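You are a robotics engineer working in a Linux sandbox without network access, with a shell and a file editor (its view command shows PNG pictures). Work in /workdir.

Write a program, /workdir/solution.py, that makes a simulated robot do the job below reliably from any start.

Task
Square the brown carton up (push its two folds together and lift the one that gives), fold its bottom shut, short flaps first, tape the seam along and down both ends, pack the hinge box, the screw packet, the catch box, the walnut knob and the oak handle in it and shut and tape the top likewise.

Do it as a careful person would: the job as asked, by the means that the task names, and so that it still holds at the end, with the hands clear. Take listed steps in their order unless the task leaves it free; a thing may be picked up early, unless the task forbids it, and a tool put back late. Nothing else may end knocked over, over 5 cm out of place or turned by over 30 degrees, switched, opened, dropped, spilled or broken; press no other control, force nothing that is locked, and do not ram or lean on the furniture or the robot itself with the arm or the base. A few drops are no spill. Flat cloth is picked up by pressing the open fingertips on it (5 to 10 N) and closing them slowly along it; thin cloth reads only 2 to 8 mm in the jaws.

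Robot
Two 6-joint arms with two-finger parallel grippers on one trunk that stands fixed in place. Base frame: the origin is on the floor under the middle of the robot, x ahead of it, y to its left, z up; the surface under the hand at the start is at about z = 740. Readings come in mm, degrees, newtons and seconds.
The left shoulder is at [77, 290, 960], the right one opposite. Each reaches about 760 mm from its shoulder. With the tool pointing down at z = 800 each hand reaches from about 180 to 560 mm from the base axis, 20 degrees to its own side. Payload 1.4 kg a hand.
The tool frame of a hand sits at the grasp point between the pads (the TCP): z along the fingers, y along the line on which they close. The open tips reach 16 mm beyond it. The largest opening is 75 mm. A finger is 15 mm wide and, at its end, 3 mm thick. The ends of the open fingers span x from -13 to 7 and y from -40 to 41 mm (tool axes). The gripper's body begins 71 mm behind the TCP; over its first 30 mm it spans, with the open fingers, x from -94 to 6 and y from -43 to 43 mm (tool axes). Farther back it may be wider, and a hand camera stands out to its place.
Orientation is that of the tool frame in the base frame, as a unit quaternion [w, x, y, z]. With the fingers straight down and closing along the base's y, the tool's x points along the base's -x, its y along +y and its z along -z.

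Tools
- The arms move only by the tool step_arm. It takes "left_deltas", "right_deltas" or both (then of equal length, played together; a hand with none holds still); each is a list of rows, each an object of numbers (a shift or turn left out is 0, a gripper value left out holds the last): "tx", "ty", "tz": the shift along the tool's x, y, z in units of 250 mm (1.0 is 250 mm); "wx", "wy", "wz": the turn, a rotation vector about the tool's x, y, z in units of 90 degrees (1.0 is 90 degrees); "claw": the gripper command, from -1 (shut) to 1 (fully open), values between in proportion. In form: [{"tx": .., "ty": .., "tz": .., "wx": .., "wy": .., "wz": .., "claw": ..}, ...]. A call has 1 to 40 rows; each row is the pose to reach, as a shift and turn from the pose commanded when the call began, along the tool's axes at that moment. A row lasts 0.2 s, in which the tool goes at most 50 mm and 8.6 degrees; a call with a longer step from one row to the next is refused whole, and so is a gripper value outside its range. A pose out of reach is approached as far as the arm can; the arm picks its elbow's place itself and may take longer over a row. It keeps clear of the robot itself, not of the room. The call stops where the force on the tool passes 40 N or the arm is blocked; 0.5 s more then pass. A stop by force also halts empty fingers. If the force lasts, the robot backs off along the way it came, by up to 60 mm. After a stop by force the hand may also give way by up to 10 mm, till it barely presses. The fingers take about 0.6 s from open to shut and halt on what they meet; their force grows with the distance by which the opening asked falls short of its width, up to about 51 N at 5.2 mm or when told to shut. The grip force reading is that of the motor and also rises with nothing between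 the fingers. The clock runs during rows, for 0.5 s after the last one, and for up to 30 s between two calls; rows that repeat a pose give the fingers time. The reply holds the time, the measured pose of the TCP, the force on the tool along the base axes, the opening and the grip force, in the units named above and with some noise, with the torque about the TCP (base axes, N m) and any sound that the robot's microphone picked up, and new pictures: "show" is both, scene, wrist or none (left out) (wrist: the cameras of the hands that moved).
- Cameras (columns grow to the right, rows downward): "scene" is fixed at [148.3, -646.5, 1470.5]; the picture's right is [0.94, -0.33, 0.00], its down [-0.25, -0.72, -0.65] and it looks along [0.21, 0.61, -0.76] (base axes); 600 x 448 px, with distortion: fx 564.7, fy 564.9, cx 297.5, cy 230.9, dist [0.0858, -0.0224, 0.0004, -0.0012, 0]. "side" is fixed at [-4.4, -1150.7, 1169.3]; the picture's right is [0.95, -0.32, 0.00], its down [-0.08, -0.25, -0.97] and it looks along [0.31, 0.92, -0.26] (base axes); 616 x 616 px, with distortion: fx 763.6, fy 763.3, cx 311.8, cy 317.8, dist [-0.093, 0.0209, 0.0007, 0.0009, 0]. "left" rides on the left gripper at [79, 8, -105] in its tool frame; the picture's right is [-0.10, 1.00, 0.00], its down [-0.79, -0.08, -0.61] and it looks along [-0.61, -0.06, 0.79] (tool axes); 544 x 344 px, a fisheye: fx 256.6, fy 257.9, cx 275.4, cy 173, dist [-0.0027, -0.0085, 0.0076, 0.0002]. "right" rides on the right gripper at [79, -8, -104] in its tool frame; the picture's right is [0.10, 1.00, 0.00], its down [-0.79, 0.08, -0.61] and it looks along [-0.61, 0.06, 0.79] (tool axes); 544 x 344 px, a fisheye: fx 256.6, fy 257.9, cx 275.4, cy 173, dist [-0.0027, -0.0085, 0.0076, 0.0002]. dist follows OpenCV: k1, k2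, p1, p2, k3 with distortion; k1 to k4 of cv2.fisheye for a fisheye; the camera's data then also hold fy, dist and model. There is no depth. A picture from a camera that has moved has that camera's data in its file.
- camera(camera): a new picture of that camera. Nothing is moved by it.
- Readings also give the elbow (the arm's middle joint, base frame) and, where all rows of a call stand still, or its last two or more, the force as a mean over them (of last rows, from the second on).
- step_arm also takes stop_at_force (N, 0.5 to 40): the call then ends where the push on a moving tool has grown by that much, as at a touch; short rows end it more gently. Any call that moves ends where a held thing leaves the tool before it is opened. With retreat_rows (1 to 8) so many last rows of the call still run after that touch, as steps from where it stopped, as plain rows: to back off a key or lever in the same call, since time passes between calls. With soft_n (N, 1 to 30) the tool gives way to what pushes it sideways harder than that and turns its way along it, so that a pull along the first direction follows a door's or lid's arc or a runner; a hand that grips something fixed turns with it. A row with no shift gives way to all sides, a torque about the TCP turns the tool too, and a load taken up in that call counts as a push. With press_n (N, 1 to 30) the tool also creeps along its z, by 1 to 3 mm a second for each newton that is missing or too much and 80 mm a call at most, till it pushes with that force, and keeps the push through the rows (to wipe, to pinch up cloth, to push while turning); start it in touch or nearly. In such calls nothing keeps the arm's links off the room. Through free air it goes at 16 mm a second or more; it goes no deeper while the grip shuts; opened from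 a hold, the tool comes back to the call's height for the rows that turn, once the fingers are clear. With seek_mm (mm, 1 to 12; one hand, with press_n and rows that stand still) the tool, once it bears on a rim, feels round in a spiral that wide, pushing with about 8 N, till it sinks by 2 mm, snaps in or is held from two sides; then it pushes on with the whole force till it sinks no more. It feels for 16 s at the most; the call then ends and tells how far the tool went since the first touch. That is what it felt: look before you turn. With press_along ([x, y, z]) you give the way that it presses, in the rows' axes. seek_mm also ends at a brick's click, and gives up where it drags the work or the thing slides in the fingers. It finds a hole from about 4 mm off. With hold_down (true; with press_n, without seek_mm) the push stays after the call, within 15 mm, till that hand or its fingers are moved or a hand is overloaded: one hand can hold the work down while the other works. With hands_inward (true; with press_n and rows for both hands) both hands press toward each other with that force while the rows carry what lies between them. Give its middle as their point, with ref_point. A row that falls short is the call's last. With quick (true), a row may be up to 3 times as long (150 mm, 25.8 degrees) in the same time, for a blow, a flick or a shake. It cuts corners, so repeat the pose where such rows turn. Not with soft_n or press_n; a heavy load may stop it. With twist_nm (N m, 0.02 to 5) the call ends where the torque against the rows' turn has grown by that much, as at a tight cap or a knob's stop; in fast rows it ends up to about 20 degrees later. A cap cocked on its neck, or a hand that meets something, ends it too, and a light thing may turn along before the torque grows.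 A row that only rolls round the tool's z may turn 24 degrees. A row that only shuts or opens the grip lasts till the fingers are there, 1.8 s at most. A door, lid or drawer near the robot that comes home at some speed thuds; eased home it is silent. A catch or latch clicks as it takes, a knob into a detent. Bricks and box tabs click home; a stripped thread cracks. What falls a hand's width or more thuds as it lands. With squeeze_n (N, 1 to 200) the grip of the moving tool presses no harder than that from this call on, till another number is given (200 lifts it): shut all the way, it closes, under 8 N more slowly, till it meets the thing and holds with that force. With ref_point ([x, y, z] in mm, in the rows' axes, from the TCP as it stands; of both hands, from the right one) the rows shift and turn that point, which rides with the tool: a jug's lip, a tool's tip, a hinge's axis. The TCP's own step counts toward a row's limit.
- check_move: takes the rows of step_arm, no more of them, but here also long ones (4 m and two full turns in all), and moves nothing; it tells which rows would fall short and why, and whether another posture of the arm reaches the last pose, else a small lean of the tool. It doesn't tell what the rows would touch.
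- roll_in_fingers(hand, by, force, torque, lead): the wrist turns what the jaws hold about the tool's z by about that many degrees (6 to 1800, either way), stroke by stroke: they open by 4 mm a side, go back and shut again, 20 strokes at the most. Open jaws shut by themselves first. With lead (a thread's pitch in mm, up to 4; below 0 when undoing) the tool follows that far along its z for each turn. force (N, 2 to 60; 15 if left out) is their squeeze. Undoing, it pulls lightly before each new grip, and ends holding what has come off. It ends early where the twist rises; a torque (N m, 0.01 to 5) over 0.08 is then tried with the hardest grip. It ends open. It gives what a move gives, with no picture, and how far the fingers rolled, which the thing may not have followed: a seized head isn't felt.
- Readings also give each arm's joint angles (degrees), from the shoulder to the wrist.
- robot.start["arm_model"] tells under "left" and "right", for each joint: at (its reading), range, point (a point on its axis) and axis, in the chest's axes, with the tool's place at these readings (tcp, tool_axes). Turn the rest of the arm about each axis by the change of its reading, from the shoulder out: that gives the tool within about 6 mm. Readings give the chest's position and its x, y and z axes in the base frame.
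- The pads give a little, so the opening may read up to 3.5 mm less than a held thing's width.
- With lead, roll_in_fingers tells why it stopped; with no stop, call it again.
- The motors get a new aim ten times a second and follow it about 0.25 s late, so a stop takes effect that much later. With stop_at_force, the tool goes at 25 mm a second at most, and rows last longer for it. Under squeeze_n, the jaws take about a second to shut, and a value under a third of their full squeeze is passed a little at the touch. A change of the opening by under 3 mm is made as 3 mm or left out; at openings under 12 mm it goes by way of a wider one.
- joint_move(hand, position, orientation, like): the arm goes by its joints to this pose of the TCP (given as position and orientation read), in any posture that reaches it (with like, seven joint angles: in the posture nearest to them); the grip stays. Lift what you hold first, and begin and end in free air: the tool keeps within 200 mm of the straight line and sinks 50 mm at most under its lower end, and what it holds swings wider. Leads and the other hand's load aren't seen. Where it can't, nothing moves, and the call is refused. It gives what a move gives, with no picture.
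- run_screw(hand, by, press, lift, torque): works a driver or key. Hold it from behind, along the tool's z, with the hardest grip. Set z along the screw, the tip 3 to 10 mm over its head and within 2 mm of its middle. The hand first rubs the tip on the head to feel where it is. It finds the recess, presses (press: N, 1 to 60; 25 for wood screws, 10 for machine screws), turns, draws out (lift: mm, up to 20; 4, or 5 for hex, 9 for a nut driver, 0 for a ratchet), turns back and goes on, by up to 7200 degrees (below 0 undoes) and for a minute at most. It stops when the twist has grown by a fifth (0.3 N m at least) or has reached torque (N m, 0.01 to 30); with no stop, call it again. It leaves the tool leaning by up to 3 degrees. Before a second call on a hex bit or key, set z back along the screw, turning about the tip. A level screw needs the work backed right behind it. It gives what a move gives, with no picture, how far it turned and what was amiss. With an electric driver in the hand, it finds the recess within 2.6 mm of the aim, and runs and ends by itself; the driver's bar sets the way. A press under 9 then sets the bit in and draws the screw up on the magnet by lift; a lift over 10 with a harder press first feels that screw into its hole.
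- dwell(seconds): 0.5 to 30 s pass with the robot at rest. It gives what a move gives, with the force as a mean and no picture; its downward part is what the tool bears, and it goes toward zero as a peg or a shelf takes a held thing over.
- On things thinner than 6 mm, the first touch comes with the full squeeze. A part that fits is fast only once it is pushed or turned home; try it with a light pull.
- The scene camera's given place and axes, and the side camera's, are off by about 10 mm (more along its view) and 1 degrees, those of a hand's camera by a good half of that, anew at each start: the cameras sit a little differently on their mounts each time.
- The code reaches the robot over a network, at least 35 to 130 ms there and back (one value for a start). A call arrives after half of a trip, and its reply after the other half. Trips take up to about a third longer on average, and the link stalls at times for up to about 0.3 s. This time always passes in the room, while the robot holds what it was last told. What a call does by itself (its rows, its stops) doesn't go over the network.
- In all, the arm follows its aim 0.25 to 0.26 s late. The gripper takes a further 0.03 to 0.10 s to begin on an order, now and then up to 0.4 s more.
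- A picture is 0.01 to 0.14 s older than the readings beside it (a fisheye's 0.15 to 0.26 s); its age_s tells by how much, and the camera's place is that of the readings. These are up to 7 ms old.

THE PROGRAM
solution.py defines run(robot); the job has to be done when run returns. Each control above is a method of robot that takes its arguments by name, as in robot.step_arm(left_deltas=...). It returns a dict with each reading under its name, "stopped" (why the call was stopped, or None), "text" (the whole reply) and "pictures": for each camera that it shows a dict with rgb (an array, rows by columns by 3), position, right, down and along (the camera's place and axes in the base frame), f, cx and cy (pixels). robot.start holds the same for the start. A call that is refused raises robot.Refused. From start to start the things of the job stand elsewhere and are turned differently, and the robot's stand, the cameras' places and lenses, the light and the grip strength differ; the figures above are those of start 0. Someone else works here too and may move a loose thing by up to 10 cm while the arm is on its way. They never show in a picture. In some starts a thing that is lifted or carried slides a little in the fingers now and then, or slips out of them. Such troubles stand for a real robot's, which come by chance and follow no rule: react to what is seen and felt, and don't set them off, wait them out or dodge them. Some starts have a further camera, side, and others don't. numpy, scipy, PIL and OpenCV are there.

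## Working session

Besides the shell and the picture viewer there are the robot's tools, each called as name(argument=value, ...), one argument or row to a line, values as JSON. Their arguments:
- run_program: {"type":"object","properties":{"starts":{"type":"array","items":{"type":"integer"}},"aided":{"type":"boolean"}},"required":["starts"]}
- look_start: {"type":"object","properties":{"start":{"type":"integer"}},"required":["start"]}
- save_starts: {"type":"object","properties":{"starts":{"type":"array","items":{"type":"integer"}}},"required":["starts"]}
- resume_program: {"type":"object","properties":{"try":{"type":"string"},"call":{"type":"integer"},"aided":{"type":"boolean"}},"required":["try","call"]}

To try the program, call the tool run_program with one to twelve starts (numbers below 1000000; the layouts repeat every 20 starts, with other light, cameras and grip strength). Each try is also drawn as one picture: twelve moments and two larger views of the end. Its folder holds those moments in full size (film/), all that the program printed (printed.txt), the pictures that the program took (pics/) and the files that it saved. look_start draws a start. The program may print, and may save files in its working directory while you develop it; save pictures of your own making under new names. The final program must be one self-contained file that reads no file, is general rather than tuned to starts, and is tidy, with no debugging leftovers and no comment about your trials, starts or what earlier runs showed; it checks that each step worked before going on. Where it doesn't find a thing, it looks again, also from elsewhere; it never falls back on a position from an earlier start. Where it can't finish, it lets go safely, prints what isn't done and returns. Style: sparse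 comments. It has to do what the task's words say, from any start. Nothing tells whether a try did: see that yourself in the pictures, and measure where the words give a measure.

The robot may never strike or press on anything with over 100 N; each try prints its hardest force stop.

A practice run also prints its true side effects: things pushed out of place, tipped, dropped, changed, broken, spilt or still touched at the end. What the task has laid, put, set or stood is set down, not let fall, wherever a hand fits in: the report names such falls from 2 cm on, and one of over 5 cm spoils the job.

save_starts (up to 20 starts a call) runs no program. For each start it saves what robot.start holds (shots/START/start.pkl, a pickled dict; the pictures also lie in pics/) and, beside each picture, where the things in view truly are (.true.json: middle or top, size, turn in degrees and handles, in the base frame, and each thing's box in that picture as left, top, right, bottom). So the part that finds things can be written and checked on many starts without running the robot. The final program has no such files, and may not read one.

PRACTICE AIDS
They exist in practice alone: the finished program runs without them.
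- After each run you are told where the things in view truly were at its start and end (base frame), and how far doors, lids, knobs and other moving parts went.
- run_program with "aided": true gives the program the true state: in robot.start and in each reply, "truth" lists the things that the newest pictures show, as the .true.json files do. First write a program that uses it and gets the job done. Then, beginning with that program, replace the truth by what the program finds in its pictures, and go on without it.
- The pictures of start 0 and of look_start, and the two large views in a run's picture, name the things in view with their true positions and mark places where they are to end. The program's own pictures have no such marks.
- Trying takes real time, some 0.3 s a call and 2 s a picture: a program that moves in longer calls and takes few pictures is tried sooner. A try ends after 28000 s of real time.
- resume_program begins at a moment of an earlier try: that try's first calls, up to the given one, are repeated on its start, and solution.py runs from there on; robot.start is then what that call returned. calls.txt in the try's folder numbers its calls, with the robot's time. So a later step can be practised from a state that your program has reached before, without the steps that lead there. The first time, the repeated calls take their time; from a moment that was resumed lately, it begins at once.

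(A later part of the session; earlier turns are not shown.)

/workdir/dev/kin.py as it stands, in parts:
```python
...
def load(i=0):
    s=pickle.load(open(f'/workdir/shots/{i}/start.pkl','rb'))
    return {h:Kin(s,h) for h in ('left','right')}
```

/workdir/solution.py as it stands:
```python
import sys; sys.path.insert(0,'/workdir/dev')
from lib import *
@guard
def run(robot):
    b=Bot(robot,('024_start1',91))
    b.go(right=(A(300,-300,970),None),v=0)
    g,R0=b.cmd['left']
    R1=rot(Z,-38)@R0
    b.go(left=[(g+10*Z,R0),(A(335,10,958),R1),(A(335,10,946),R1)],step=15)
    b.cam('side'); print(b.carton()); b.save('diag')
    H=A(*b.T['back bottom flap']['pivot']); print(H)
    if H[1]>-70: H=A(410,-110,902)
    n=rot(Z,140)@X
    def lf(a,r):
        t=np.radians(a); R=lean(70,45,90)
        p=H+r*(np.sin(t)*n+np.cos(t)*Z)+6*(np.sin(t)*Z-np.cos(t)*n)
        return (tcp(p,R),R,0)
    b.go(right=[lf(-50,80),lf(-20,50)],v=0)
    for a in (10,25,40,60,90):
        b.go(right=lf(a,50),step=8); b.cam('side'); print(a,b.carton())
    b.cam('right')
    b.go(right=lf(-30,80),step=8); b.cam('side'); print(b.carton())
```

resume_program(
  try="024_start1",
  call=91,
  aided=true,
)

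```text
start 1: the program ran to its end; ended at 136 s after 17 calls; force stops 0; side effects: fit carton front bottom is still touched; picture: runs/027_start1/film.png
truly, at the start (base frame, mm): brown carton middle [423.0, -116.0, 742.0], turned -93.0 degrees; hinge box middle [612.0, 183.0, 761.0], turned -51.0 degrees; brown carton inside top [381.0, -114.0, 808.0], turned -93.0 degrees; screw packet middle [549.0, 113.0, 763.0], turned -40.0 degrees; catch box middle [477.0, 187.0, 759.0], turned -47.0 degrees; walnut knob middle [535.0, 262.0, 765.0], turned -135.0 degrees; oak handle middle [441.0, 288.0, 760.0], turned -129.0 degrees; brown carton front bottom flap middle [342.0, -112.0, 742.0], turned to 0.0 degrees (shut 90.0, open 0.0); brown carton left bottom flap middle [347.0, -82.0, 748.0], turned to 0.0 degrees (shut 90.0, open 0.0); brown carton back bottom flap middle [335.0, -241.0, 750.0], turned to 0.0 degrees (shut 90.0, open 0.0); brown carton left wall middle [424.0, -86.0, 748.0], turned to 2.0 degrees (shut 90.0, open 0.0); brown carton back wall middle [417.0, -245.0, 750.0], turned to 178.0 degrees (shut 90.0, open 0.0); brown carton right bottom flap middle [338.0, -272.0, 744.0], turned to -0.0 degrees (shut 90.0, open 0.0); brown carton right wall middle [415.0, -276.0, 744.0], turned to 2.0 degrees (shut 90.0, open 0.0); brown carton left top flap middle [502.0, -89.0, 748.0], turned to 0.0 degrees (shut 90.0, open 0.0); brown carton front top flap middle [504.0, -120.0, 742.0], turned to 0.0 degrees (shut 90.0, open 0.0)
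truly, at the end (base frame, mm): brown carton middle [307.0, -24.0, 854.0], turned -132.0 degrees; hinge box middle [612.0, 183.0, 761.0], turned -51.0 degrees; brown carton inside top [356.0, -69.0, 896.0], turned -132.0 degrees; oak handle middle [441.0, 288.0, 760.0], turned -129.0 degrees; brown carton front bottom flap middle [306.0, -24.0, 935.0], turned to -1.0 degrees (shut 90.0, open 0.0); brown carton back bottom flap middle [400.0, -123.0, 935.0], turned to -4.4 degrees (shut 90.0, open 0.0); brown carton left bottom flap middle [418.0, -1.0, 931.0], turned to 0.0 degrees (shut 90.0, open 0.0); brown carton left wall middle [418.0, -1.0, 854.0], turned to 85.2 degrees (shut 90.0, open 0.0); brown carton back wall middle [398.0, -122.0, 854.0], turned to 94.8 degrees (shut 90.0, open 0.0); brown carton right bottom flap middle [309.0, -123.0, 912.0], turned to 66.2 degrees (shut 90.0, open 0.0); brown carton front top flap middle [307.0, -24.0, 773.0], turned to -0.2 degrees (shut 90.0, open 0.0); brown carton right wall middle [287.0, -144.0, 854.0], turned to 85.2 degrees (shut 90.0, open 0.0); brown carton left top flap middle [417.0, -2.0, 777.0], turned to 1.1 degrees (shut 90.0, open 0.0); brown carton back top flap middle [398.0, -122.0, 773.0], turned to 0.2 degrees (shut 90.0, open 0.0); brown carton right top flap middle [287.0, -144.0, 777.0], turned to 0.0 degrees (shut 90.0, open 0.0); fittings board middle [515.0, 214.0, 744.0], turned -135.0 degrees
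truly, parts that move: brown carton front bottom flap turns from 90 (shut) to 0 (open) degrees: 0 at the start, -3 to 10.8 on the way, -1 at the end; brown carton left bottom flap turns from 90 (shut) to 0 (open) degrees: 0 at the start, 0 to 0 on the way, 0 at the end; brown carton back bottom flap turns from 90 (shut) to 0 (open) degrees: 0 at the start, -4.4 to 3 on the way, -4.4 at the end; brown carton left wall turns from 90 (shut) to 0 (open) degrees: 2 at the start, 2 to 88.9 on the way, 85.2 at the end; brown carton back wall turns from 90 (shut) to 0 (open) degrees: 178 at the start, 91.2 to 178 on the way, 94.8 at the end; brown carton right bottom flap turns from 90 (shut) to 0 (open) degrees: -0 at the start, -0 to 126.6 on the way, 66.2 at the end; brown carton right wall turns from 90 (shut) to 0 (open) degrees: 2 at the start, 2 to 88.9 on the way, 85.2 at the end; brown carton left top flap turns from 90 (shut) to 0 (open) degrees: 0 at the start, 0 to 1.1 on the way, 1.1 at the end
93 go l p[333.6   6.4 952.5] e[-1.4 -3.6  6.5] er[-1.1  0.6  0.4] F[ 3.3  0.2 12. ] o2.7 g30.9 q[ 38  29  76  76  54 -92] 
   C [312.0, -28.0, 854.0] yaw-132.0 tilt90 bbf=-3 fbf=-2 lbf=0 rbf=66 btf=0 ftf=0 ltf=1 rtf=0 bw=93 lw=87 rw=87 
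## call 94 diag
[ 406. -122.  902.]
96 go r p[ 403.  -132.3  960.5] e[ 3.  -1.5 -3.1] er[-1.2 -1.9  0.2] F[ 3.  -2.5  0. ] o0.0 g35.0 q[  8  11 110  34  52  35] 
10    C [308.0, -24.0, 854.0] yaw-132.0 tilt87 bbf=-1 fbf=2 lbf=0 rbf=66 btf=0 ftf=0 ltf=1 rtf=0 bw=93 lw=87 rw=87 
98 go r p[ 396.3 -125.3  957.6] e[ 6.2 -2.8 -3.6] er[-1.5 -2.7 -0.3] F[ 3.2 -1.3  0.3] o0.0 g35.0 q[  9   9 113  31  54  37] 
25    C [303.0, -20.0, 854.0] yaw-132.0 tilt85 bbf=1 fbf=5 lbf=0 rbf=66 btf=0 ftf=2 ltf=1 rtf=0 bw=93 lw=87 rw=87 
100 go r p[ 391.6 -118.1  952.4] e[10.6 -3.2 -3.1] er[-1.6 -3.8 -0.8] F[ 4.1 -3.7  1.4] o0.0 g35.0 q[ 10   7 116  27  55  39] 
40    C [299.0, -17.0, 853.0] yaw-132.0 tilt84 bbf=2 fbf=8 lbf=0 rbf=66 btf=0 ftf=5 ltf=1 rtf=0 bw=92 lw=88 rw=88 
102 go r p[ 387.8 -112.1  941. ] e[16.5 -5.4 -2.5] er[-2.4 -5.1 -1.4] F[ 5.  -4.1  1.8] o0.0 g34.8 q[ 12   6 120  22  57  41] 
60    C [295.0, -13.0, 852.0] yaw-132.0 tilt83 bbf=3 fbf=11 lbf=0 rbf=66 btf=0 ftf=7 ltf=1 rtf=0 bw=92 lw=88 rw=88 
104 go r p[ 387.5 -107.4  920.1] e[23.7 -6.9  0.8] er[-2.3 -6.9 -2. ] F[ 5.3 -6.   3.9] o0.0 g35.3 q[ 13   7 125  13  58  42] 
90    C [289.0, -8.0, 851.0] yaw-132.0 tilt85 bbf=-1 fbf=10 lbf=0 rbf=66 btf=0 ftf=13 ltf=1 rtf=0 bw=91 lw=89 rw=89 
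107 go r p[ 434.4 -162.3  977. ] e[-2.4 -0.6 -2.6] er[-0.5 -0.6  0.2] F[-2.   0.  -0.7] o0.0 g35.3 q[ 2 18 97 45 49 29] 
   C [307.0, -24.0, 854.0] yaw-132.0 tilt90 bbf=-4 fbf=-1 lbf=0 rbf=66 btf=0 ftf=-0 ltf=1 rtf=0 bw=95 lw=85 rw=85
```

```bash
cd /workdir; python - <<'E'
import sys,json,glob; sys.path.insert(0,'/workdir/dev')
from lib import *
for i in range(20):
    T={t['name']:t for f in glob.glob(f'shots/{i}/pics/*.true.json') for t in json.load(open(f))['things']}
    o=f'{i:2d} '
    for n in ('brown carton','blue tape gun','fittings board','carton leaflet'):
        t=T.get(n); o+=(f"{n[:6]} ({t['centre'][0]:.0f},{t['centre'][1]:.0f}) {t['yaw']:.0f}" if t else '-').ljust(30)
    print(o,[n for n in T if not n.startswith('brown') and n not in ('blue tape gun','fittings board','carton leaflet','hinge box','screw packet','catch box','walnut knob','oak handle')], 'side' if glob.glob(f'shots/{i}/pics/*side.png') else '')
print(T.get('carton leaflet'))
E
```

```text
 0 brown  (326,-127) -79         -                             fittin (354,220) -165         -                              [] side
 1 brown  (423,-116) -93         -                             -                             -                              [] side
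 2 brown  (403,-121) -77         -                             -                             -                              [] side
 3 brown  (397,-117) -92         -                             fittin (404,214) -36          -                              [] side
 4 brown  (357,-202) -98         -                             -                             -                              [] side
 5 brown  (418,-114) -79         -                             fittin (365,295) 146          -                              [] side
 6 brown  (455,-164) -58         -                             -                             -                              [] side
 7 brown  (351,-203) -151        -                             -                             -                              [] side
 8 brown  (465,-179) -92         -                             -                             -                              [] side
 9 brown  (334,-55) -65          -                             -                             -                              [] side
10 brown  (390,-185) -111        -                             fittin (508,159) -123         -                              [] side
11 brown  (404,-106) -79         -                             -                             -                              [] side
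12 brown  (394,-131) -107        -                             -                             -                              [] side
13 -                             -                             -                             -                              [] side
14 brown  (410,-203) -75         -                             -                             -                              [] side
15 brown  (399,-125) -77         -                             fittin (437,181) 82           -                              [] side
16 brown  (290,-52) -91          -                             fittin (387,216) -94          -                              [] side
17 brown  (422,-147) -100        -                             -                             -                              [] side
18 -                             -                             fittin (540,218) 78           -                              [] side
19 brown  (367,-166) -84         -                             fittin (419,171) -10          -                              [] side
None
```

```bash
cd /workdir; ls; ls dev runs; cat dev/lib.py; cat dev/kin.py; cat dev/dry.py
```

```text
dev
pics
runs
shots
solution.py
start0
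v
dev:
__pycache__
dry.py
fitk.py
kin.py
lib.py
mont.py
vis.py

runs:
002_start0
003_start0
004_start0
005_start0
006_start0
007_start1
008_start1
009_start1
010_start1
011_start1
012_start1
013_start1
014_start0
015_start0
016_start1
017_start1
018_start1
019_start1
020_start1
021_start1
022_start1
023_start1
024_start1
025_start1
026_start1
027_start1
import numpy as np, pickle, json, os, cv2, sys
from scipy.spatial.transform import Rotation as Rot, Slerp
from kin import *
np.set_printoptions(precision=1,suppress=True,linewidth=200)
A=lambda *a: np.array(a,float)
X,Y,Z=np.eye(3)
def q2R(q): return Rot.from_quat([q[1],q[2],q[3],q[0]]).as_matrix()
def R2q(R): x,y,z,w=Rot.from_matrix(R).as_quat(); return [float(w),float(x),float(y),float(z)]
def rot(ax,deg): ax=np.array(ax,float); return Rot.from_rotvec(ax/np.linalg.norm(ax)*np.radians(deg)).as_matrix()
DOWN=frame([0,0,-1],[-1,0,0])
def down(yaw): return rot(Z,yaw)@DOWN
HANDS=('left','right')
class Abort(Exception): pass
class Bot:
    def __init__(s,robot,resume=None):
        s.robot=robot; s.r=dict(robot.start); s.n=0; s.T={}
        s.kin=load(0); s.mem={}
        if resume:
            st=pickle.load(open(f'/workdir/runs/{resume[0]}/state/{resume[1]}.pkl','rb'))
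            s.cmd=st['cmd']; s.n=st['n']; s.T=st['T']; s.mem=st['mem']; s.r=st['r']
        else:
            s.cmd={h:s.pose(h) for h in HANDS}
        s.upd(robot.start,False)
    def upd(s,r,count=True):
        for k,v in r.items():
            if k!='pictures': s.r[k]=v
        if 'truth' in r:
            s.fresh={t['name'].replace('brown carton ','') for t in r['truth']}
            for t in r['truth']: s.T[t['name'].replace('brown carton ','')]=t
        if count: s.n+=1
        return r
    def save(s,label=''):
        os.makedirs('state',exist_ok=True)
        pickle.dump(dict(cmd=s.cmd,n=s.n,T=s.T,mem=s.mem,r=s.r),open(f'state/{s.n}.pkl','wb'))
        if label: print('## call',s.n,label)
    def pose(s,h): return np.array(s.r[h+'_position'],float),q2R(s.r[h+'_orientation'])
    def force(s,h): return np.array(s.r[h+'_wrist_force'])
    def q(s,h): return np.array(s.r[h+'_joint angles'])[[0,1,3,4,5,6]]
    def rep(s,h):
        p,R=s.pose(h); cp,cR=s.cmd[h]
        return f"{h[0]} p{p} e{p-cp} er{np.degrees(Rot.from_matrix(R@cR.T).as_rotvec())} F{s.force(h)} o{s.r[h+'_opening']} g{s.r[h+'_finger_force']} q{s.q(h).round().astype(int)}"
    def jm(s,h,p,R,like=None,v=True):
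        kw={} if like is None else dict(like=like)
        r=s.upd(s.robot.joint_move(hand=h,position=[float(x) for x in p],orientation=R2q(R),**kw))
        s.cmd[h]=(np.array(p,float),R)
        if v: print(s.n,'jm',s.rep(h),r['stopped'] or '')
        s.save(); return r
    def go(s,left=None,right=None,step=30,rstep=7,hold=1,v=True,ok=False,**kw):
        """left/right: (p,R[,claw]) or lists of them, of equal length"""
        W={h:(w if isinstance(w,list) else [w]) for h,w in zip(HANDS,(left,right)) if w is not None}
        n=max(len(w) for w in W.values())
        seq={h:[] for h in W}; cur={h:s.cmd[h] for h in W}
        for i in range(n):
            tg={}
            for h,w in W.items():
                t=w[min(i,len(w)-1)]
                tg[h]=(cur[h][0] if t[0] is None else np.array(t[0],float),cur[h][1] if t[1] is None else t[1],t[2] if len(t)>2 else None)
            k=int(np.ceil(max(1,*[max(np.linalg.norm(tg[h][0]-cur[h][0])/step,np.degrees(Rot.from_matrix(tg[h][1]@cur[h][1].T).magnitude())/rstep) for h in W])-1e-6))
            for h in W:
                rv=Rot.from_matrix(tg[h][1]@cur[h][1].T).as_rotvec()
                for j in range(1,k+1):
                    seq[h].append((cur[h][0]+(tg[h][0]-cur[h][0])*j/k,Rot.from_rotvec(rv*j/k).as_matrix()@cur[h][1],tg[h][2]))
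                cur[h]=tg[h][:2]
        for h in W: seq[h]+=[seq[h][-1]]*hold
        N=len(next(iter(seq.values())))
        for h in W:
            m,qs=feas(s,h,seq[h],s.q(h))
            if m<3.5:
                print('INFEASIBLE',h,m,[ (i,q) for i,q in enumerate(qs) if margin(s.kin[h],q)<4.5][:1],qs[-1],seq[h][-1][0]); raise Abort()
        for a in range(0,N,40):
            args={}
            for h in W:
                p0,R0=s.cmd[h]; rows=[]
                for p,R,c in seq[h][a:a+40]:
                    t=R0.T@(p-p0)/250; w=Rot.from_matrix(R0.T@R).as_rotvec()/(np.pi/2)
                    row=dict(zip(('tx','ty','tz','wx','wy','wz'),map(float,np.r_[t,w])))
                    if c is not None: row['claw']=float(np.clip(c/37.5-1,-1,1))
                    rows.append(row)
                args[h+'_deltas']=rows
            r=s.upd(s.robot.step_arm(**args,**kw))
            extra=[l for l in r['text'].split('\n') if not l.startswith(('stops so far','clock','left_','right_','chest','left joints allow','right joints allow'))]
            for h in W: s.cmd[h]=seq[h][min(a+40,N)-1][:2]
            if v or extra:
                print(s.n,'go',' | '.join(s.rep(h) for h in W),' ; '.join(extra))
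            bad=r['stopped'] or any('short' in l for l in extra)
            if bad or 'press_n' in kw or 'soft_n' in kw:
                for h in W: s.cmd[h]=s.pose(h)
            s.save()
            if bad and not kw.get('stop_at_force') and not ok: raise Abort()
            if bad: break
        return r
    def grip(s,h,w,n=3,**kw): return s.go(**{h:(None,None,w)},hold=n,**kw)
    def cam(s,c,name=None):
        r=s.upd(s.robot.camera(camera=c)); s.save()
        return r['pictures'][c]
    def dwell(s,t):
        r=s.upd(s.robot.dwell(seconds=t)); s.save(); return r
    def carton(s):
        c=s.T.get('brown carton',{})
        o=f"   C {c.get('centre')} yaw{c.get('yaw')} tilt{c.get('tilt')}{'' if 'brown carton' in s.fresh else '(old)'} "
        for k,t in sorted(s.T.items(),key=lambda kv:kv[0].split()[::-1]):
            if 'now' in t: o+=''.join(w[0] for w in k.split())+f"={t['now']:.0f}{'' if k in s.fresh else '?'} "
        return o
def lean(az,tilt,roll=0):
    """tool z leans by tilt from straight down toward azimuth az; at roll 0 tool x points back (camera underneath)"""
    return rot(Z,az)@rot(Y,-tilt)@DOWN@rot(Z,roll)
def tcp(tip,R): return np.array(tip,float)-16*R[:,2]
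KP=A(300,200,150,13,13.5,10)
def loaded(b,h,tip,R,F,claw=None):
    """command that puts the tip at `tip` while it pushes with F"""
    k=b.kin[h]; q,e=k.ik(tcp(tip,R),R,b.q(h))
    if e>2: print('IK!',h,round(e,1),q)
    p,RR,P,Ax=k.fk(q,True)
    tau=np.cross(Ax,(np.array(tip)-P)/1000)@np.array(F,float)
    p2,R2=k.fk(q+np.degrees(tau/KP))
    return (p2+tcp(tip,R)-p,R2@RR.T@R,claw)
def tipof(b,h):
    p,R=b.pose(h); return p+16*R[:,2]
def margin(k,q): return float(min((q-k.rng[:,0]).min(),(k.rng[:,1]-q).min()))
def feas(b,h,poses,q0=None):
    k=b.kin[h] if hasattr(b,'kin') else b[h]; q=q0 if q0 is not None else k.at; m=99; out=[]
    for w in poses:
        q,e=k.ik(w[0],w[1],q); out.append(q.round().astype(int))
        m=min(m,margin(k,q) if e<1 else -e)
    return round(m,1),out

def guard(f):
    def run(robot):
        try: f(robot)
        except Abort: print('ABORT')
    return run
import numpy as np, pickle
from scipy.spatial.transform import Rotation as Rot
def rodr(a, t):
    K=np.array([[0,-a[2],a[1]],[a[2],0,-a[0]],[-a[1],a[0],0]])
    return np.eye(3)+np.sin(t)*K+(1-np.cos(t))*K@K
class Kin:
    def __init__(s, start, hand):
        m=start['arm_model'][hand]
        s.idx=[i for i,r in enumerate(m['range']) if r[1]>r[0]]
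        s.at=np.array(m['at'])[s.idx]; s.rng=np.array(m['range'])[s.idx]
        c=np.array(start['chest position'])
        s.pt=np.array(m['point'])[s.idx]+c
        s.ax=np.array(m['axis'])[s.idx]; s.ax/=np.linalg.norm(s.ax,axis=1)[:,None]
        s.tcp=np.array(m['tcp'])+c; s.R=Rot.from_matrix(np.array(m['tool_axes']).T).as_matrix()
    def fk(s,q,full=False):
        R=np.eye(3); t=np.zeros(3); P=[];A=[]
        for i in range(6):
            P.append(R@s.pt[i]+t); A.append(R@s.ax[i])
            r=rodr(s.ax[i],np.radians(q[i]-s.at[i]))
            t=t+R@(s.pt[i]-r@s.pt[i]); R=R@r
        p=R@s.tcp+t; Rt=R@s.R
        return (p,Rt,np.array(P),np.array(A)) if full else (p,Rt)
    def ik(s,p,R,q0=None,it=60,margin=0):
        q=np.array(s.at if q0 is None else q0,float)
        for k in range(it):
            pp,RR,P,A=s.fk(q,True)
            e=np.r_[p-pp,200*Rot.from_matrix(R@RR.T).as_rotvec()]
            if np.linalg.norm(e)<0.05: break
            J=np.vstack([np.cross(A,pp-P).T,200*A.T])
            dq=np.degrees(np.linalg.solve(J.T@J+100*np.eye(6),J.T@e))
            dq*=min(1,20/np.abs(dq).max())
            q=np.clip(q+dq,s.rng[:,0]+margin,s.rng[:,1]-margin)
        return q,np.linalg.norm(e)
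def frame(z,x):
    z=np.array(z,float); z/=np.linalg.norm(z); x=np.array(x,float); x-=z*(x@z); x/=np.linalg.norm(x)
    return np.column_stack([x,np.cross(z,x),z])
def load(i=0):
    s=pickle.load(open(f'/workdir/shots/{i}/start.pkl','rb'))
    return {h:Kin(s,h) for h in ('left','right')}
import sys,os,pickle; sys.path[:0]=['/workdir/dev','/workdir']
import lib; from lib import *
os.makedirs('/tmp/dry',exist_ok=True); os.chdir('/tmp/dry')
class Fake:
    def __init__(s,i=1):
        import json
        s.start=pickle.load(open(f'/workdir/shots/{i}/start.pkl','rb'))
        import glob
        s.start['truth']=[t for f in glob.glob(f'/workdir/shots/{i}/pics/*.true.json') for t in json.load(open(f))['things']]
        s.b=None
    def rep(s): return dict(stopped=None,text='',pictures={c:None for c in('left','right','side','scene')},clock=0)
    def put(s,r,h,p,R,q=None):
        q,e=s.b.kin[h].ik(p,R,s.b.q(h) if q is None else q)
        r[h+'_position']=list(p); r[h+'_orientation']=R2q(R); r[h+'_joint angles']=list(np.insert(q,2,0))
    def step_arm(s,left_deltas=None,right_deltas=None,**kw):
        r=s.rep()
        for h,rows in zip(HANDS,(left_deltas,right_deltas)):
            if not rows: continue
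            p0,R0=s.b.cmd[h]; q=s.b.q(h)
            for w in rows:
                p=p0+R0@A(w['tx'],w['ty'],w['tz'])*250; R=R0@Rot.from_rotvec(A(w['wx'],w['wy'],w['wz'])*np.pi/2).as_matrix()
                q,e=s.b.kin[h].ik(p,R,q)
            s.put(r,h,p,R,q)
        return r
    def joint_move(s,hand,position,orientation,like=None):
        r=s.rep(); s.put(r,hand,np.array(position),q2R(orientation),None if like is None else np.array(like)[[0,1,3,4,5,6]]); return r
    def camera(s,camera): return s.rep()
    def dwell(s,seconds): return s.rep()
f=Fake(int(sys.argv[1]) if len(sys.argv)>1 else 1)
old=Bot.__init__
def init(s,robot,resume=None):
    if resume: robot.start.pop('truth',None)
    s.fresh=set(); old(s,robot,resume); f.b=s
Bot.__init__=init; Bot.carton=lambda s:''; Bot.rep=lambda s,h:f"{h[0]} {s.pose(h)[0].round()} q{s.q(h).round().astype(int)}"
import solution; solution.run(f)
```

```bash
cd /workdir; cat dev/vis.py dev/mont.py; cat solution.py; cat runs/014_start0/solution.py
```

```text
import numpy as np, cv2, json, pickle
def project(c,P):
    P=np.asarray(P,float); d=P-np.asarray(c['position'])
    x,y,z=d@np.asarray(c['right']),d@np.asarray(c['down']),d@np.asarray(c['along'])
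    k=c['dist']
    if c['model']=='fisheye':
        r=np.hypot(x,y)+1e-9; th=np.arctan2(r,z); t2=th*th
        s=th*(1+t2*(k[0]+t2*(k[1]+t2*(k[2]+t2*k[3]))))/r
        u,v=x*s,y*s; ok=th<1.3
    else:
        ok=z>1; z=np.where(ok,z,1); a,b=x/z,y/z; r2=a*a+b*b; ok&=r2<0.9
        g=1+r2*(k[0]+r2*(k[1]+r2*k[4]))
        u=a*g+2*k[2]*a*b+k[3]*(r2+2*a*a); v=b*g+k[2]*(r2+2*b*b)+2*k[3]*a*b
    uv=np.stack([c['f']*u+c['cx'],c['fy']*v+c['cy']],-1)
    return np.where(ok[...,None],uv,-1e4)
def ray(c,uv):
    uv=np.asarray(uv,float); sh=uv.shape[:-1]; p=uv.reshape(-1,1,2)
    K=np.array([[c['f'],0,c['cx']],[0,c['fy'],c['cy']],[0,0,1]])
    if c['model']=='fisheye':
        m=(p[:,0]-[c['cx'],c['cy']])/[c['f'],c['fy']]; rd=np.linalg.norm(m,axis=1)+1e-12; th=rd.copy(); k=c['dist']
        for _ in range(6): t2=th*th; th=rd/(1+t2*(k[0]+t2*(k[1]+t2*(k[2]+t2*k[3]))))
        d=np.c_[m/rd[:,None]*np.sin(th)[:,None],np.cos(th)]
    else:
        m=cv2.undistortPoints(p,K,np.array(c['dist'],float))[:,0]; d=np.c_[m,np.ones(len(m))]
    d=d@np.array([c['right'],c['down'],c['along']]); d/=np.linalg.norm(d,axis=1)[:,None]
    return d.reshape(*sh,3)
def onplane(c,uv,z):
    d=ray(c,uv); o=np.asarray(c['position']); return o+d*((z-o[2])/d[...,2])[...,None]
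def ortho(c,z=740,xr=(0,900),yr=(-750,550),res=2):
    xs=np.arange(xr[1],xr[0],-res); ys=np.arange(yr[1],yr[0],-res)
    P=np.stack(np.broadcast_arrays(xs[:,None],ys[None,:],z),-1).astype(float)
    uv=project(c,P).astype(np.float32)
    return cv2.remap(c['rgb'],uv[...,0],uv[...,1],cv2.INTER_LINEAR)
def loadpic(path):
    c=json.load(open(path[:-4]+'.json')); c['rgb']=cv2.imread(path)[...,::-1].copy(); return c
import sys,glob,cv2,numpy as np
# mont.py run pattern [cols] [scale] [from]
run=sorted(glob.glob('/workdir/runs/*'))[-1] if sys.argv[1]=='-' else glob.glob(f'/workdir/runs/{sys.argv[1]}*')[0]
pats=sys.argv[2].split(',')
cols=int(sys.argv[3]) if len(sys.argv)>3 else 3
sc=float(sys.argv[4]) if len(sys.argv)>4 else 1
fr=int(sys.argv[5]) if len(sys.argv)>5 else 1
to=int(sys.argv[6]) if len(sys.argv)>6 else 1e9
fs=sorted({f for p in pats for f in glob.glob(f'{run}/pics/*{p}*.png')},key=lambda f:(int(f.split('/')[-1].split('_')[0]),f))
fs=[f for f in fs if fr<=int(f.split('/')[-1].split('_')[0])<=to]
ims=[]
for f in fs:
    im=cv2.imread(f); sc=float(sys.argv[4])*(0.5584 if 'side' in f else 0.768 if 'scene' in f else 1); im=cv2.resize(im,None,fx=sc,fy=sc,interpolation=cv2.INTER_CUBIC if sc>1 else cv2.INTER_AREA)
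    cv2.putText(im,f.split('/')[-1][:-4],(4,16),0,0.55,(0,255,255),2); ims.append(im)
rows=[ims[i:i+cols] for i in range(0,len(ims),cols)]
W=max(sum(i.shape[1] for i in r) for r in rows)
out=[]
for r in rows:
    o=np.zeros((max(i.shape[0] for i in r),W,3),np.uint8); x=0
    for im in r: o[:im.shape[0],x:x+im.shape[1]]=im; x+=im.shape[1]
    out.append(o)
out=np.vstack(out)
cv2.imwrite('/workdir/v/m.png',out); print(run,len(fs),out.shape)
import sys; sys.path.insert(0,'/workdir/dev')
from lib import *
@guard
def run(robot):
    b=Bot(robot,('024_start1',91))
    b.go(right=(A(300,-300,970),None),v=0)
    g,R0=b.cmd['left']
    R1=rot(Z,-38)@R0
    b.go(left=[(g+10*Z,R0),(A(335,10,958),R1),(A(335,10,946),R1)],step=15)
    b.cam('side'); print(b.carton()); b.save('diag')
    H=A(*b.T['back bottom flap']['pivot']); print(H)
    if H[1]>-70: H=A(410,-110,902)
    n=rot(Z,140)@X
    def lf(a,r):
        t=np.radians(a); R=lean(70,45,90)
        p=H+r*(np.sin(t)*n+np.cos(t)*Z)+6*(np.sin(t)*Z-np.cos(t)*n)
        return (tcp(p,R),R,0)
    b.go(right=[lf(-50,80),lf(-20,50)],v=0)
    for a in (10,25,40,60,90):
        b.go(right=lf(a,50),step=8); b.cam('side'); print(a,b.carton())
    b.cam('right')
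    b.go(right=lf(-30,80),step=8); b.cam('side'); print(b.carton())
import sys; sys.path.insert(0,'/workdir/dev')
from lib import *
def run(robot):
    b=Bot(robot)
    b.jm('right',A(330,-480,960),down(-7)); b.cam('right')
    b.go(right=(A(430,-495,900),down(-7))); b.cam('right')
    g=b.T['blue tape gun']; print(g); yaw=g['yaw']; e=rot(Z,yaw)@X
    H=A(*g['handles'][0])+e*25
    R=down(yaw)
    b.go(right=(H+A(0,0,120),R,75)); b.cam('right')
    b.go(right=(H+A(0,0,-6),R,75),step=15); b.cam('right')
    b.grip('right',0); b.cam('right')
    b.go(right=(H+A(0,0,120),R),step=15); b.cam('right'); print(b.T['blue tape gun'])
    b.go(right=(A(290,-230,860),down(yaw+60))); b.cam('side'); print(b.T['blue tape gun'])
    b.cam('left')
```

```bash
cd /workdir; cat runs/017_start1/solution.py; echo ------; cat runs/018_start1/solution.py; echo -----; cat runs/019_start1/solution.py; echo ----; cat runs/024_start1/solution.py; ls runs/014_start0 runs/014_start0/pics; cat shots/0/pics/000_scene.true.json | head -c 3000
```

```text
import sys; sys.path.insert(0,'/workdir/dev')
from lib import *
def run(robot):
    b=Bot(robot)
    def fr():
        c=b.T['brown carton']; C=A(*c['centre'][:2],740); yaw=c['yaw']
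        u=rot(Z,yaw)@X; v=np.cross(Z,u)
        return yaw,u,lambda a,bb,z: C+a*u+bb*v+z*Z
    yaw,u,P=fr()
    RL=lean(yaw,42,-90)
    def RR(l): return lean(yaw+180,l,90)
    def rt(low,l,F): return loaded(b,'right',low,RR(l),F,0)
    b.go(left=(tcp(P(-112,0,60),RL),RL,0),right=rt(P(240,0,60),42,0*u),v=0)
    b.go(left=(tcp(P(-112,0,-10),RL),RL,0),step=5,stop_at_force=6,v=0)
    b.go(right=rt(P(240,0,-15),42,0*u),step=5,stop_at_force=6,v=0)
    zl=tipof(b,'left')[2]-740; zr=tipof(b,'right')[2]-740
    print(zl,zr); b.save('touched')
    for h in (3,5,1,7):
      for F,dz,du in [(0,1,10),(0,0,0),(6,0,0),(12,1,0),(18,3,0),(24,6,0),(30,8,0),(10,4,0)]:
        b.go(left=loaded(b,'left',P(-95-du,0,zl),RL,F*u-(2+F*0.25)*Z*(F>0)),right=rt(P(222+du,0,zr+dz+h),42,-F*u),step=5,rstep=2,v=0)
        if F>11:
            b.cam('side'); print(h,F,b.force('left'),b.force('right'),tipof(b,'left'),tipof(b,'right'),b.carton()[:45],b.T['right wall']['now'])
        if b.T['right wall']['now']>5: break
      if b.T['right wall']['now']>5: break
    else: return
    def at(th,F,Fz=0):
        t=np.radians(th); d=A(189+130*np.cos(t),130*np.sin(t)); d/=np.linalg.norm(d); f=F*(d[0]*u+d[1]*Z)+Fz*Z
        l=np.interp(th,[0,90,140],[42,42,25])
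        return loaded(b,'left',P(-95,0,zl),RL,f*A(1,1,0)-4*Z),rt(P(92+130*np.cos(t),0,zr+130*np.sin(t)),l,-f)
    for seq in ([(7,22),(10,20),(15,17)],[(22,14),(30,12)],[(40,10),(50,8),(60,7)],[(70,6),(80,6),(90,6)],[(100,5,5)]):
        w=[at(*s) for s in seq]
        b.go(left=[x[0] for x in w],right=[x[1] for x in w],step=6,rstep=2,v=0)
        b.cam('side'); print(seq[-1],b.force('left'),b.force('right'),b.carton())
    b.save('at100')
    b.go(left=[(tcp(P(-130,0,30),RL),RL),(tcp(P(-230,-30,150),RL),RL)],v=0)
    b.cam('side'); print('left away',b.force('right'),b.carton())
    b.go(right=[at(a,2,4)[1] for a in (110,120,130,140)],step=6,v=0); b.cam('side'); print(140,b.force('right'),b.carton())
    b.go(right=[at(a,1,2)[1] for a in (130,120,110,100)],step=8,v=0)
    b.go(right=[at(a,0,0)[1] for a in (90,80)]+[(tcp(P(190,0,170),RR(42)),RR(42))],step=8,v=0)
    b.cam('side'); print('free',b.carton()); b.save('free')
------
import sys; sys.path.insert(0,'/workdir/dev')
from lib import *
def run(robot):
    b=Bot(robot,('017_start1',34))
    def fr():
        c=b.T['brown carton']; C=A(*c['centre'][:2],740); yaw=c['yaw']
        u=rot(Z,yaw)@X; v=np.cross(Z,u)
        return yaw,u,lambda a,bb,z: C+a*u+bb*v+z*Z
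    yaw,u,P=fr()
    RL=lean(yaw,42,-90)
    def RR(l): return lean(yaw+180,l,90)
    def up(R): return R[:,1]*np.sign(R[2,1])
    zl,zr=6.7,8
    def at(th,W,s,Fh,Fz):
        t=np.radians(th); l=np.interp(th,[0,90,140],[42,42,20]); R=RR(l)
        return loaded(b,'right',P(92+s*np.cos(t),0,zr+s*np.sin(t))+up(R)*W/2,R,-Fh*u-Fz*Z,W)
    b.go(right=[at(90,W,130,4,2) for W in (12,18,24,30,36)],step=4,v=0,hold=2)
    b.cam('side'); b.cam('right'); print('open',b.force('left'),b.force('right'),b.carton())
    b.go(right=[at(92,36,120,4,2),at(95,36,106,4,4),at(97,36,106,3,9)],step=4,v=0)
    b.cam('side'); b.cam('right'); print('down',b.force('left'),b.force('right'),b.carton())
    b.go(left=[(tcp(P(-130,0,20),RL),RL),(tcp(P(-230,-30,150),RL),RL)],v=0)
    b.cam('side'); print('left away',b.force('right'),b.carton())
    for th in (115,130,140):
        b.go(right=at(th,36,108,2,7),step=6,v=0); b.cam('side'); print(th,b.force('right'),b.carton())
    b.save('at140')
    b.go(right=[at(a,36,108,1,4) for a in (130,120,110,100,90)],step=8,v=0)
    b.go(right=[(tcp(P(130,0,190),RR(42)),RR(42))],step=8,v=0)
    b.cam('side'); print('free',b.carton()); b.save('free')
-----
import sys; sys.path.insert(0,'/workdir/dev')
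from lib import *
def run(robot):
    b=Bot(robot,('018_start1',51))
    c=b.T['brown carton']; C=A(*c['centre'][:2],740); yaw=c['yaw']
    u=rot(Z,yaw)@X; v=np.cross(Z,u)
    P=lambda a,bb,z: C+a*u+bb*v+z*Z
    b.go(right=(A(330,-380,980),down(0),0),v=0)
    R=lambda l,y=yaw+90: rot(Z,y)@rot(Y,-l)@rot(X,-35)@DOWN@rot(Z,90)
    g=P(0,-105,132)
    b.go(left=[(g-R(55)[:,2]*60+A(0,60,60),R(55),60),(g-R(55)[:,2]*50,R(55),60),(g,R(55),60)])
    b.cam('side'); b.cam('left'); print(b.carton())
    b.grip('left',0,squeeze_n=20); b.cam('side'); print(b.carton())
    for l,p,y in ((35,A(345,-90,960),-2),(0,A(430,-80,1015),0),(0,A(447,-70,975),0),(0,A(447,-70,953),0)):
        b.go(left=(p,R(l,y)),step=15,rstep=4); b.cam('side'); print(b.carton())
    b.grip('left',50); b.go(left=(A(400,60,1080),None)); b.cam('side'); b.cam('scene'); print(b.carton()); b.save('standing')
    for k,t in b.T.items():
        if 'flap' in k: print(k,t['centre'],t['pivot'])
----
import sys; sys.path.insert(0,'/workdir/dev')
from lib import *
@guard
def run(robot):
    b=Bot(robot,('019_start1',69))
    yaw=-92; u=rot(Z,yaw)@X; v=np.cross(Z,u)
    C=A(324,-51,902)
    RL=rot(Z,yaw+90)@rot(X,-35)@DOWN@rot(Z,90)
    g=C-45*u+50*Z
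    b.go(left=[(g+60*Z,RL,50),(g,RL,50)]); b.grip('left',0,squeeze_n=30)
    b.go(left=(g-5*Z,RL)); b.cam('side'); print(b.carton()); b.save('held')
    def at(a,r,l,off=24):
        t=np.radians(a); R=lean(85,l,90)
        p=C+(94.5+4)*u-4*Z+off*v+r*(-np.sin(t)*u+np.cos(t)*Z)+4*(np.sin(t)*Z+np.cos(t)*u)
        return (tcp(p,R),R,0)
    b.go(right=[at(-40,100,45),at(-25,55,45)])
    for seq in ((0,20),(40,),(60,),(80,95)):
        b.go(right=[at(a,50,45) for a in seq],step=10)
        b.cam('side'); print(seq,b.carton())
    b.save('r95')
    for a in (110,125,140):
        b.go(right=at(a,42,30),step=8); b.cam('side'); print(a,b.carton())
    b.cam('scene')
    b.go(right=[at(90,40,30),at(-30,100,40)],step=10)
    b.cam('side'); print('off',b.carton()); b.cam('scene'); b.cam('right')
runs/014_start0:
calls.txt
film
film.png
pics
printed.txt
solution.py
state

runs/014_start0/pics:
000_left.json
000_left.png
000_right.json
000_right.png
000_scene.json
000_scene.png
000_side.json
000_side.png
002_right.json
002_right.png
004_right.json
004_right.png
007_right.json
007_right.png
009_right.json
009_right.png
011_right.json
011_right.png
014_right.json
014_right.png
016_side.json
016_side.png
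017_left.json
017_left.png
{"time_s": 0.0, "things": [{"name": "brown carton", "centre": [326.0, -127.0, 742.0], "size": [190.0, 96.0, 4.0], "yaw": -79.0, "tilt": 0, "foot_top_z": [740.0, 743.0]}, {"name": "hinge box", "centre": [421.0, 144.0, 761.0], "size": [80.0, 42.0, 26.0], "yaw": -81.0, "tilt": 0, "foot_top_z": [748.0, 774.0], "box": [288, 139, 295, 150]}, {"name": "brown carton inside", "top": [284.0, -135.0, 808.0], "size": [178.0, 118.0], "yaw": -79.0}, {"name": "screw packet", "centre": [331.0, 116.0, 763.0], "size": [56.0, 40.0, 30.0], "yaw": -70.0, "tilt": 0, "foot_top_z": [748.0, 778.0], "box": [242, 139, 279, 177]}, {"name": "catch box", "centre": [307.0, 216.0, 759.0], "size": [60.0, 32.0, 22.0], "yaw": -77.0, "tilt": 0, "foot_top_z": [748.0, 770.0], "box": [218, 114, 248, 145]}, {"name": "walnut knob", "centre": [395.0, 251.0, 765.0], "size": [38.0, 38.0, 34.0], "yaw": -165.0, "tilt": 0, "foot_top_z": [748.0, 782.0], "box": [261, 96, 269, 117]}, {"name": "oak handle", "centre": [327.0, 321.0, 760.0], "size": [90.0, 18.0, 25.0], "yaw": -159.0, "tilt": 0, "foot_top_z": [748.0, 773.0], "box": [213, 89, 250, 111]}, {"name": "fittings board", "centre": [354.0, 220.0, 744.0], "size": [210.0, 300.0, 8.0], "yaw": -165.0, "tilt": 0, "foot_top_z": [740.0, 748.0], "box": [175, 83, 295, 197]}, {"name": "brown carton left wall", "centre": [320.0, -97.0, 748.0], "moves": "turns", "axis": [-0.98, -0.18, 0.0], "pivot": [332.0, -161.0, 748.0], "now": 2.0, "shut_open": [90.0, 0.0], "box": [249, 216, 338, 292]}, {"name": "brown carton left bottom flap", "centre": [244.0, -112.0, 748.0], "handles": [[223.0, -137.0, 749.0]], "moves": "turns", "axis": [0.18, -0.98, 0.03], "pivot": [277.0, -106.0, 748.0], "now": 0.0, "shut_open": [90.0, 0.0], "box": [214, 237, 287, 310]}, {"name":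 "brown carton front bottom flap", "centre": [246.0, -142.0, 742.0], "handles": [[216.0, -116.0, 742.0]], "moves": "turns", "axis": [-0.18, 0.98, 0.0], "pivot": [278.0, -136.0, 742.0], "now": 0.0, "shut_open": [90.0, 0.0], "box": [211, 255, 285, 347]}, {"name": "brown carton back wall", "centre": [349.0, -255.0, 750.0], "moves": "turns", "axis": [-0.98, -0.18, 0.0], "pivot": [367.0, -348.0, 748.0], "now": 178.0, "shut_open": [90.0, 0.0], "box": [285, 267, 417, 401]}, {"name": "brown carton back bottom flap", "centre": [269.0, -270.0, 750.0], "handles": [[251.0, -304.0, 750.0]], "moves": "turns", "axis": [0.18, -0.98, 0.0], "pivot": [302.0, -264.0, 750.0], "now": 0.0, "shut_open": [90.0, 0.0], "box": [247, 295, 355, 423]}, {"name": "brown carton left top flap", "centre": [396.0, -83.0, 748.0], "handles": [[420.0, -79.0, 748.0]], "moves": "turns", "axis": [-0.18, 0.98, -0.03], "pivot": [364.0, -89.0, 748.0], "now": 0.0, "shut_open": [90.0, 0.0], "box": [297, 202, 373, 267]}, {"name": "brown carton front top flap", "centre": [406.0, -112.0, 742.0], "handles": [[430.0, -108.0, 742.0]], "moves": "turns", "axis": [0.18, -0.98, 0.0], "pivot": [373.0, -118.0, 742.0], "now": 0.0, "shut_open": [90.0, 0.0], "box": 
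```

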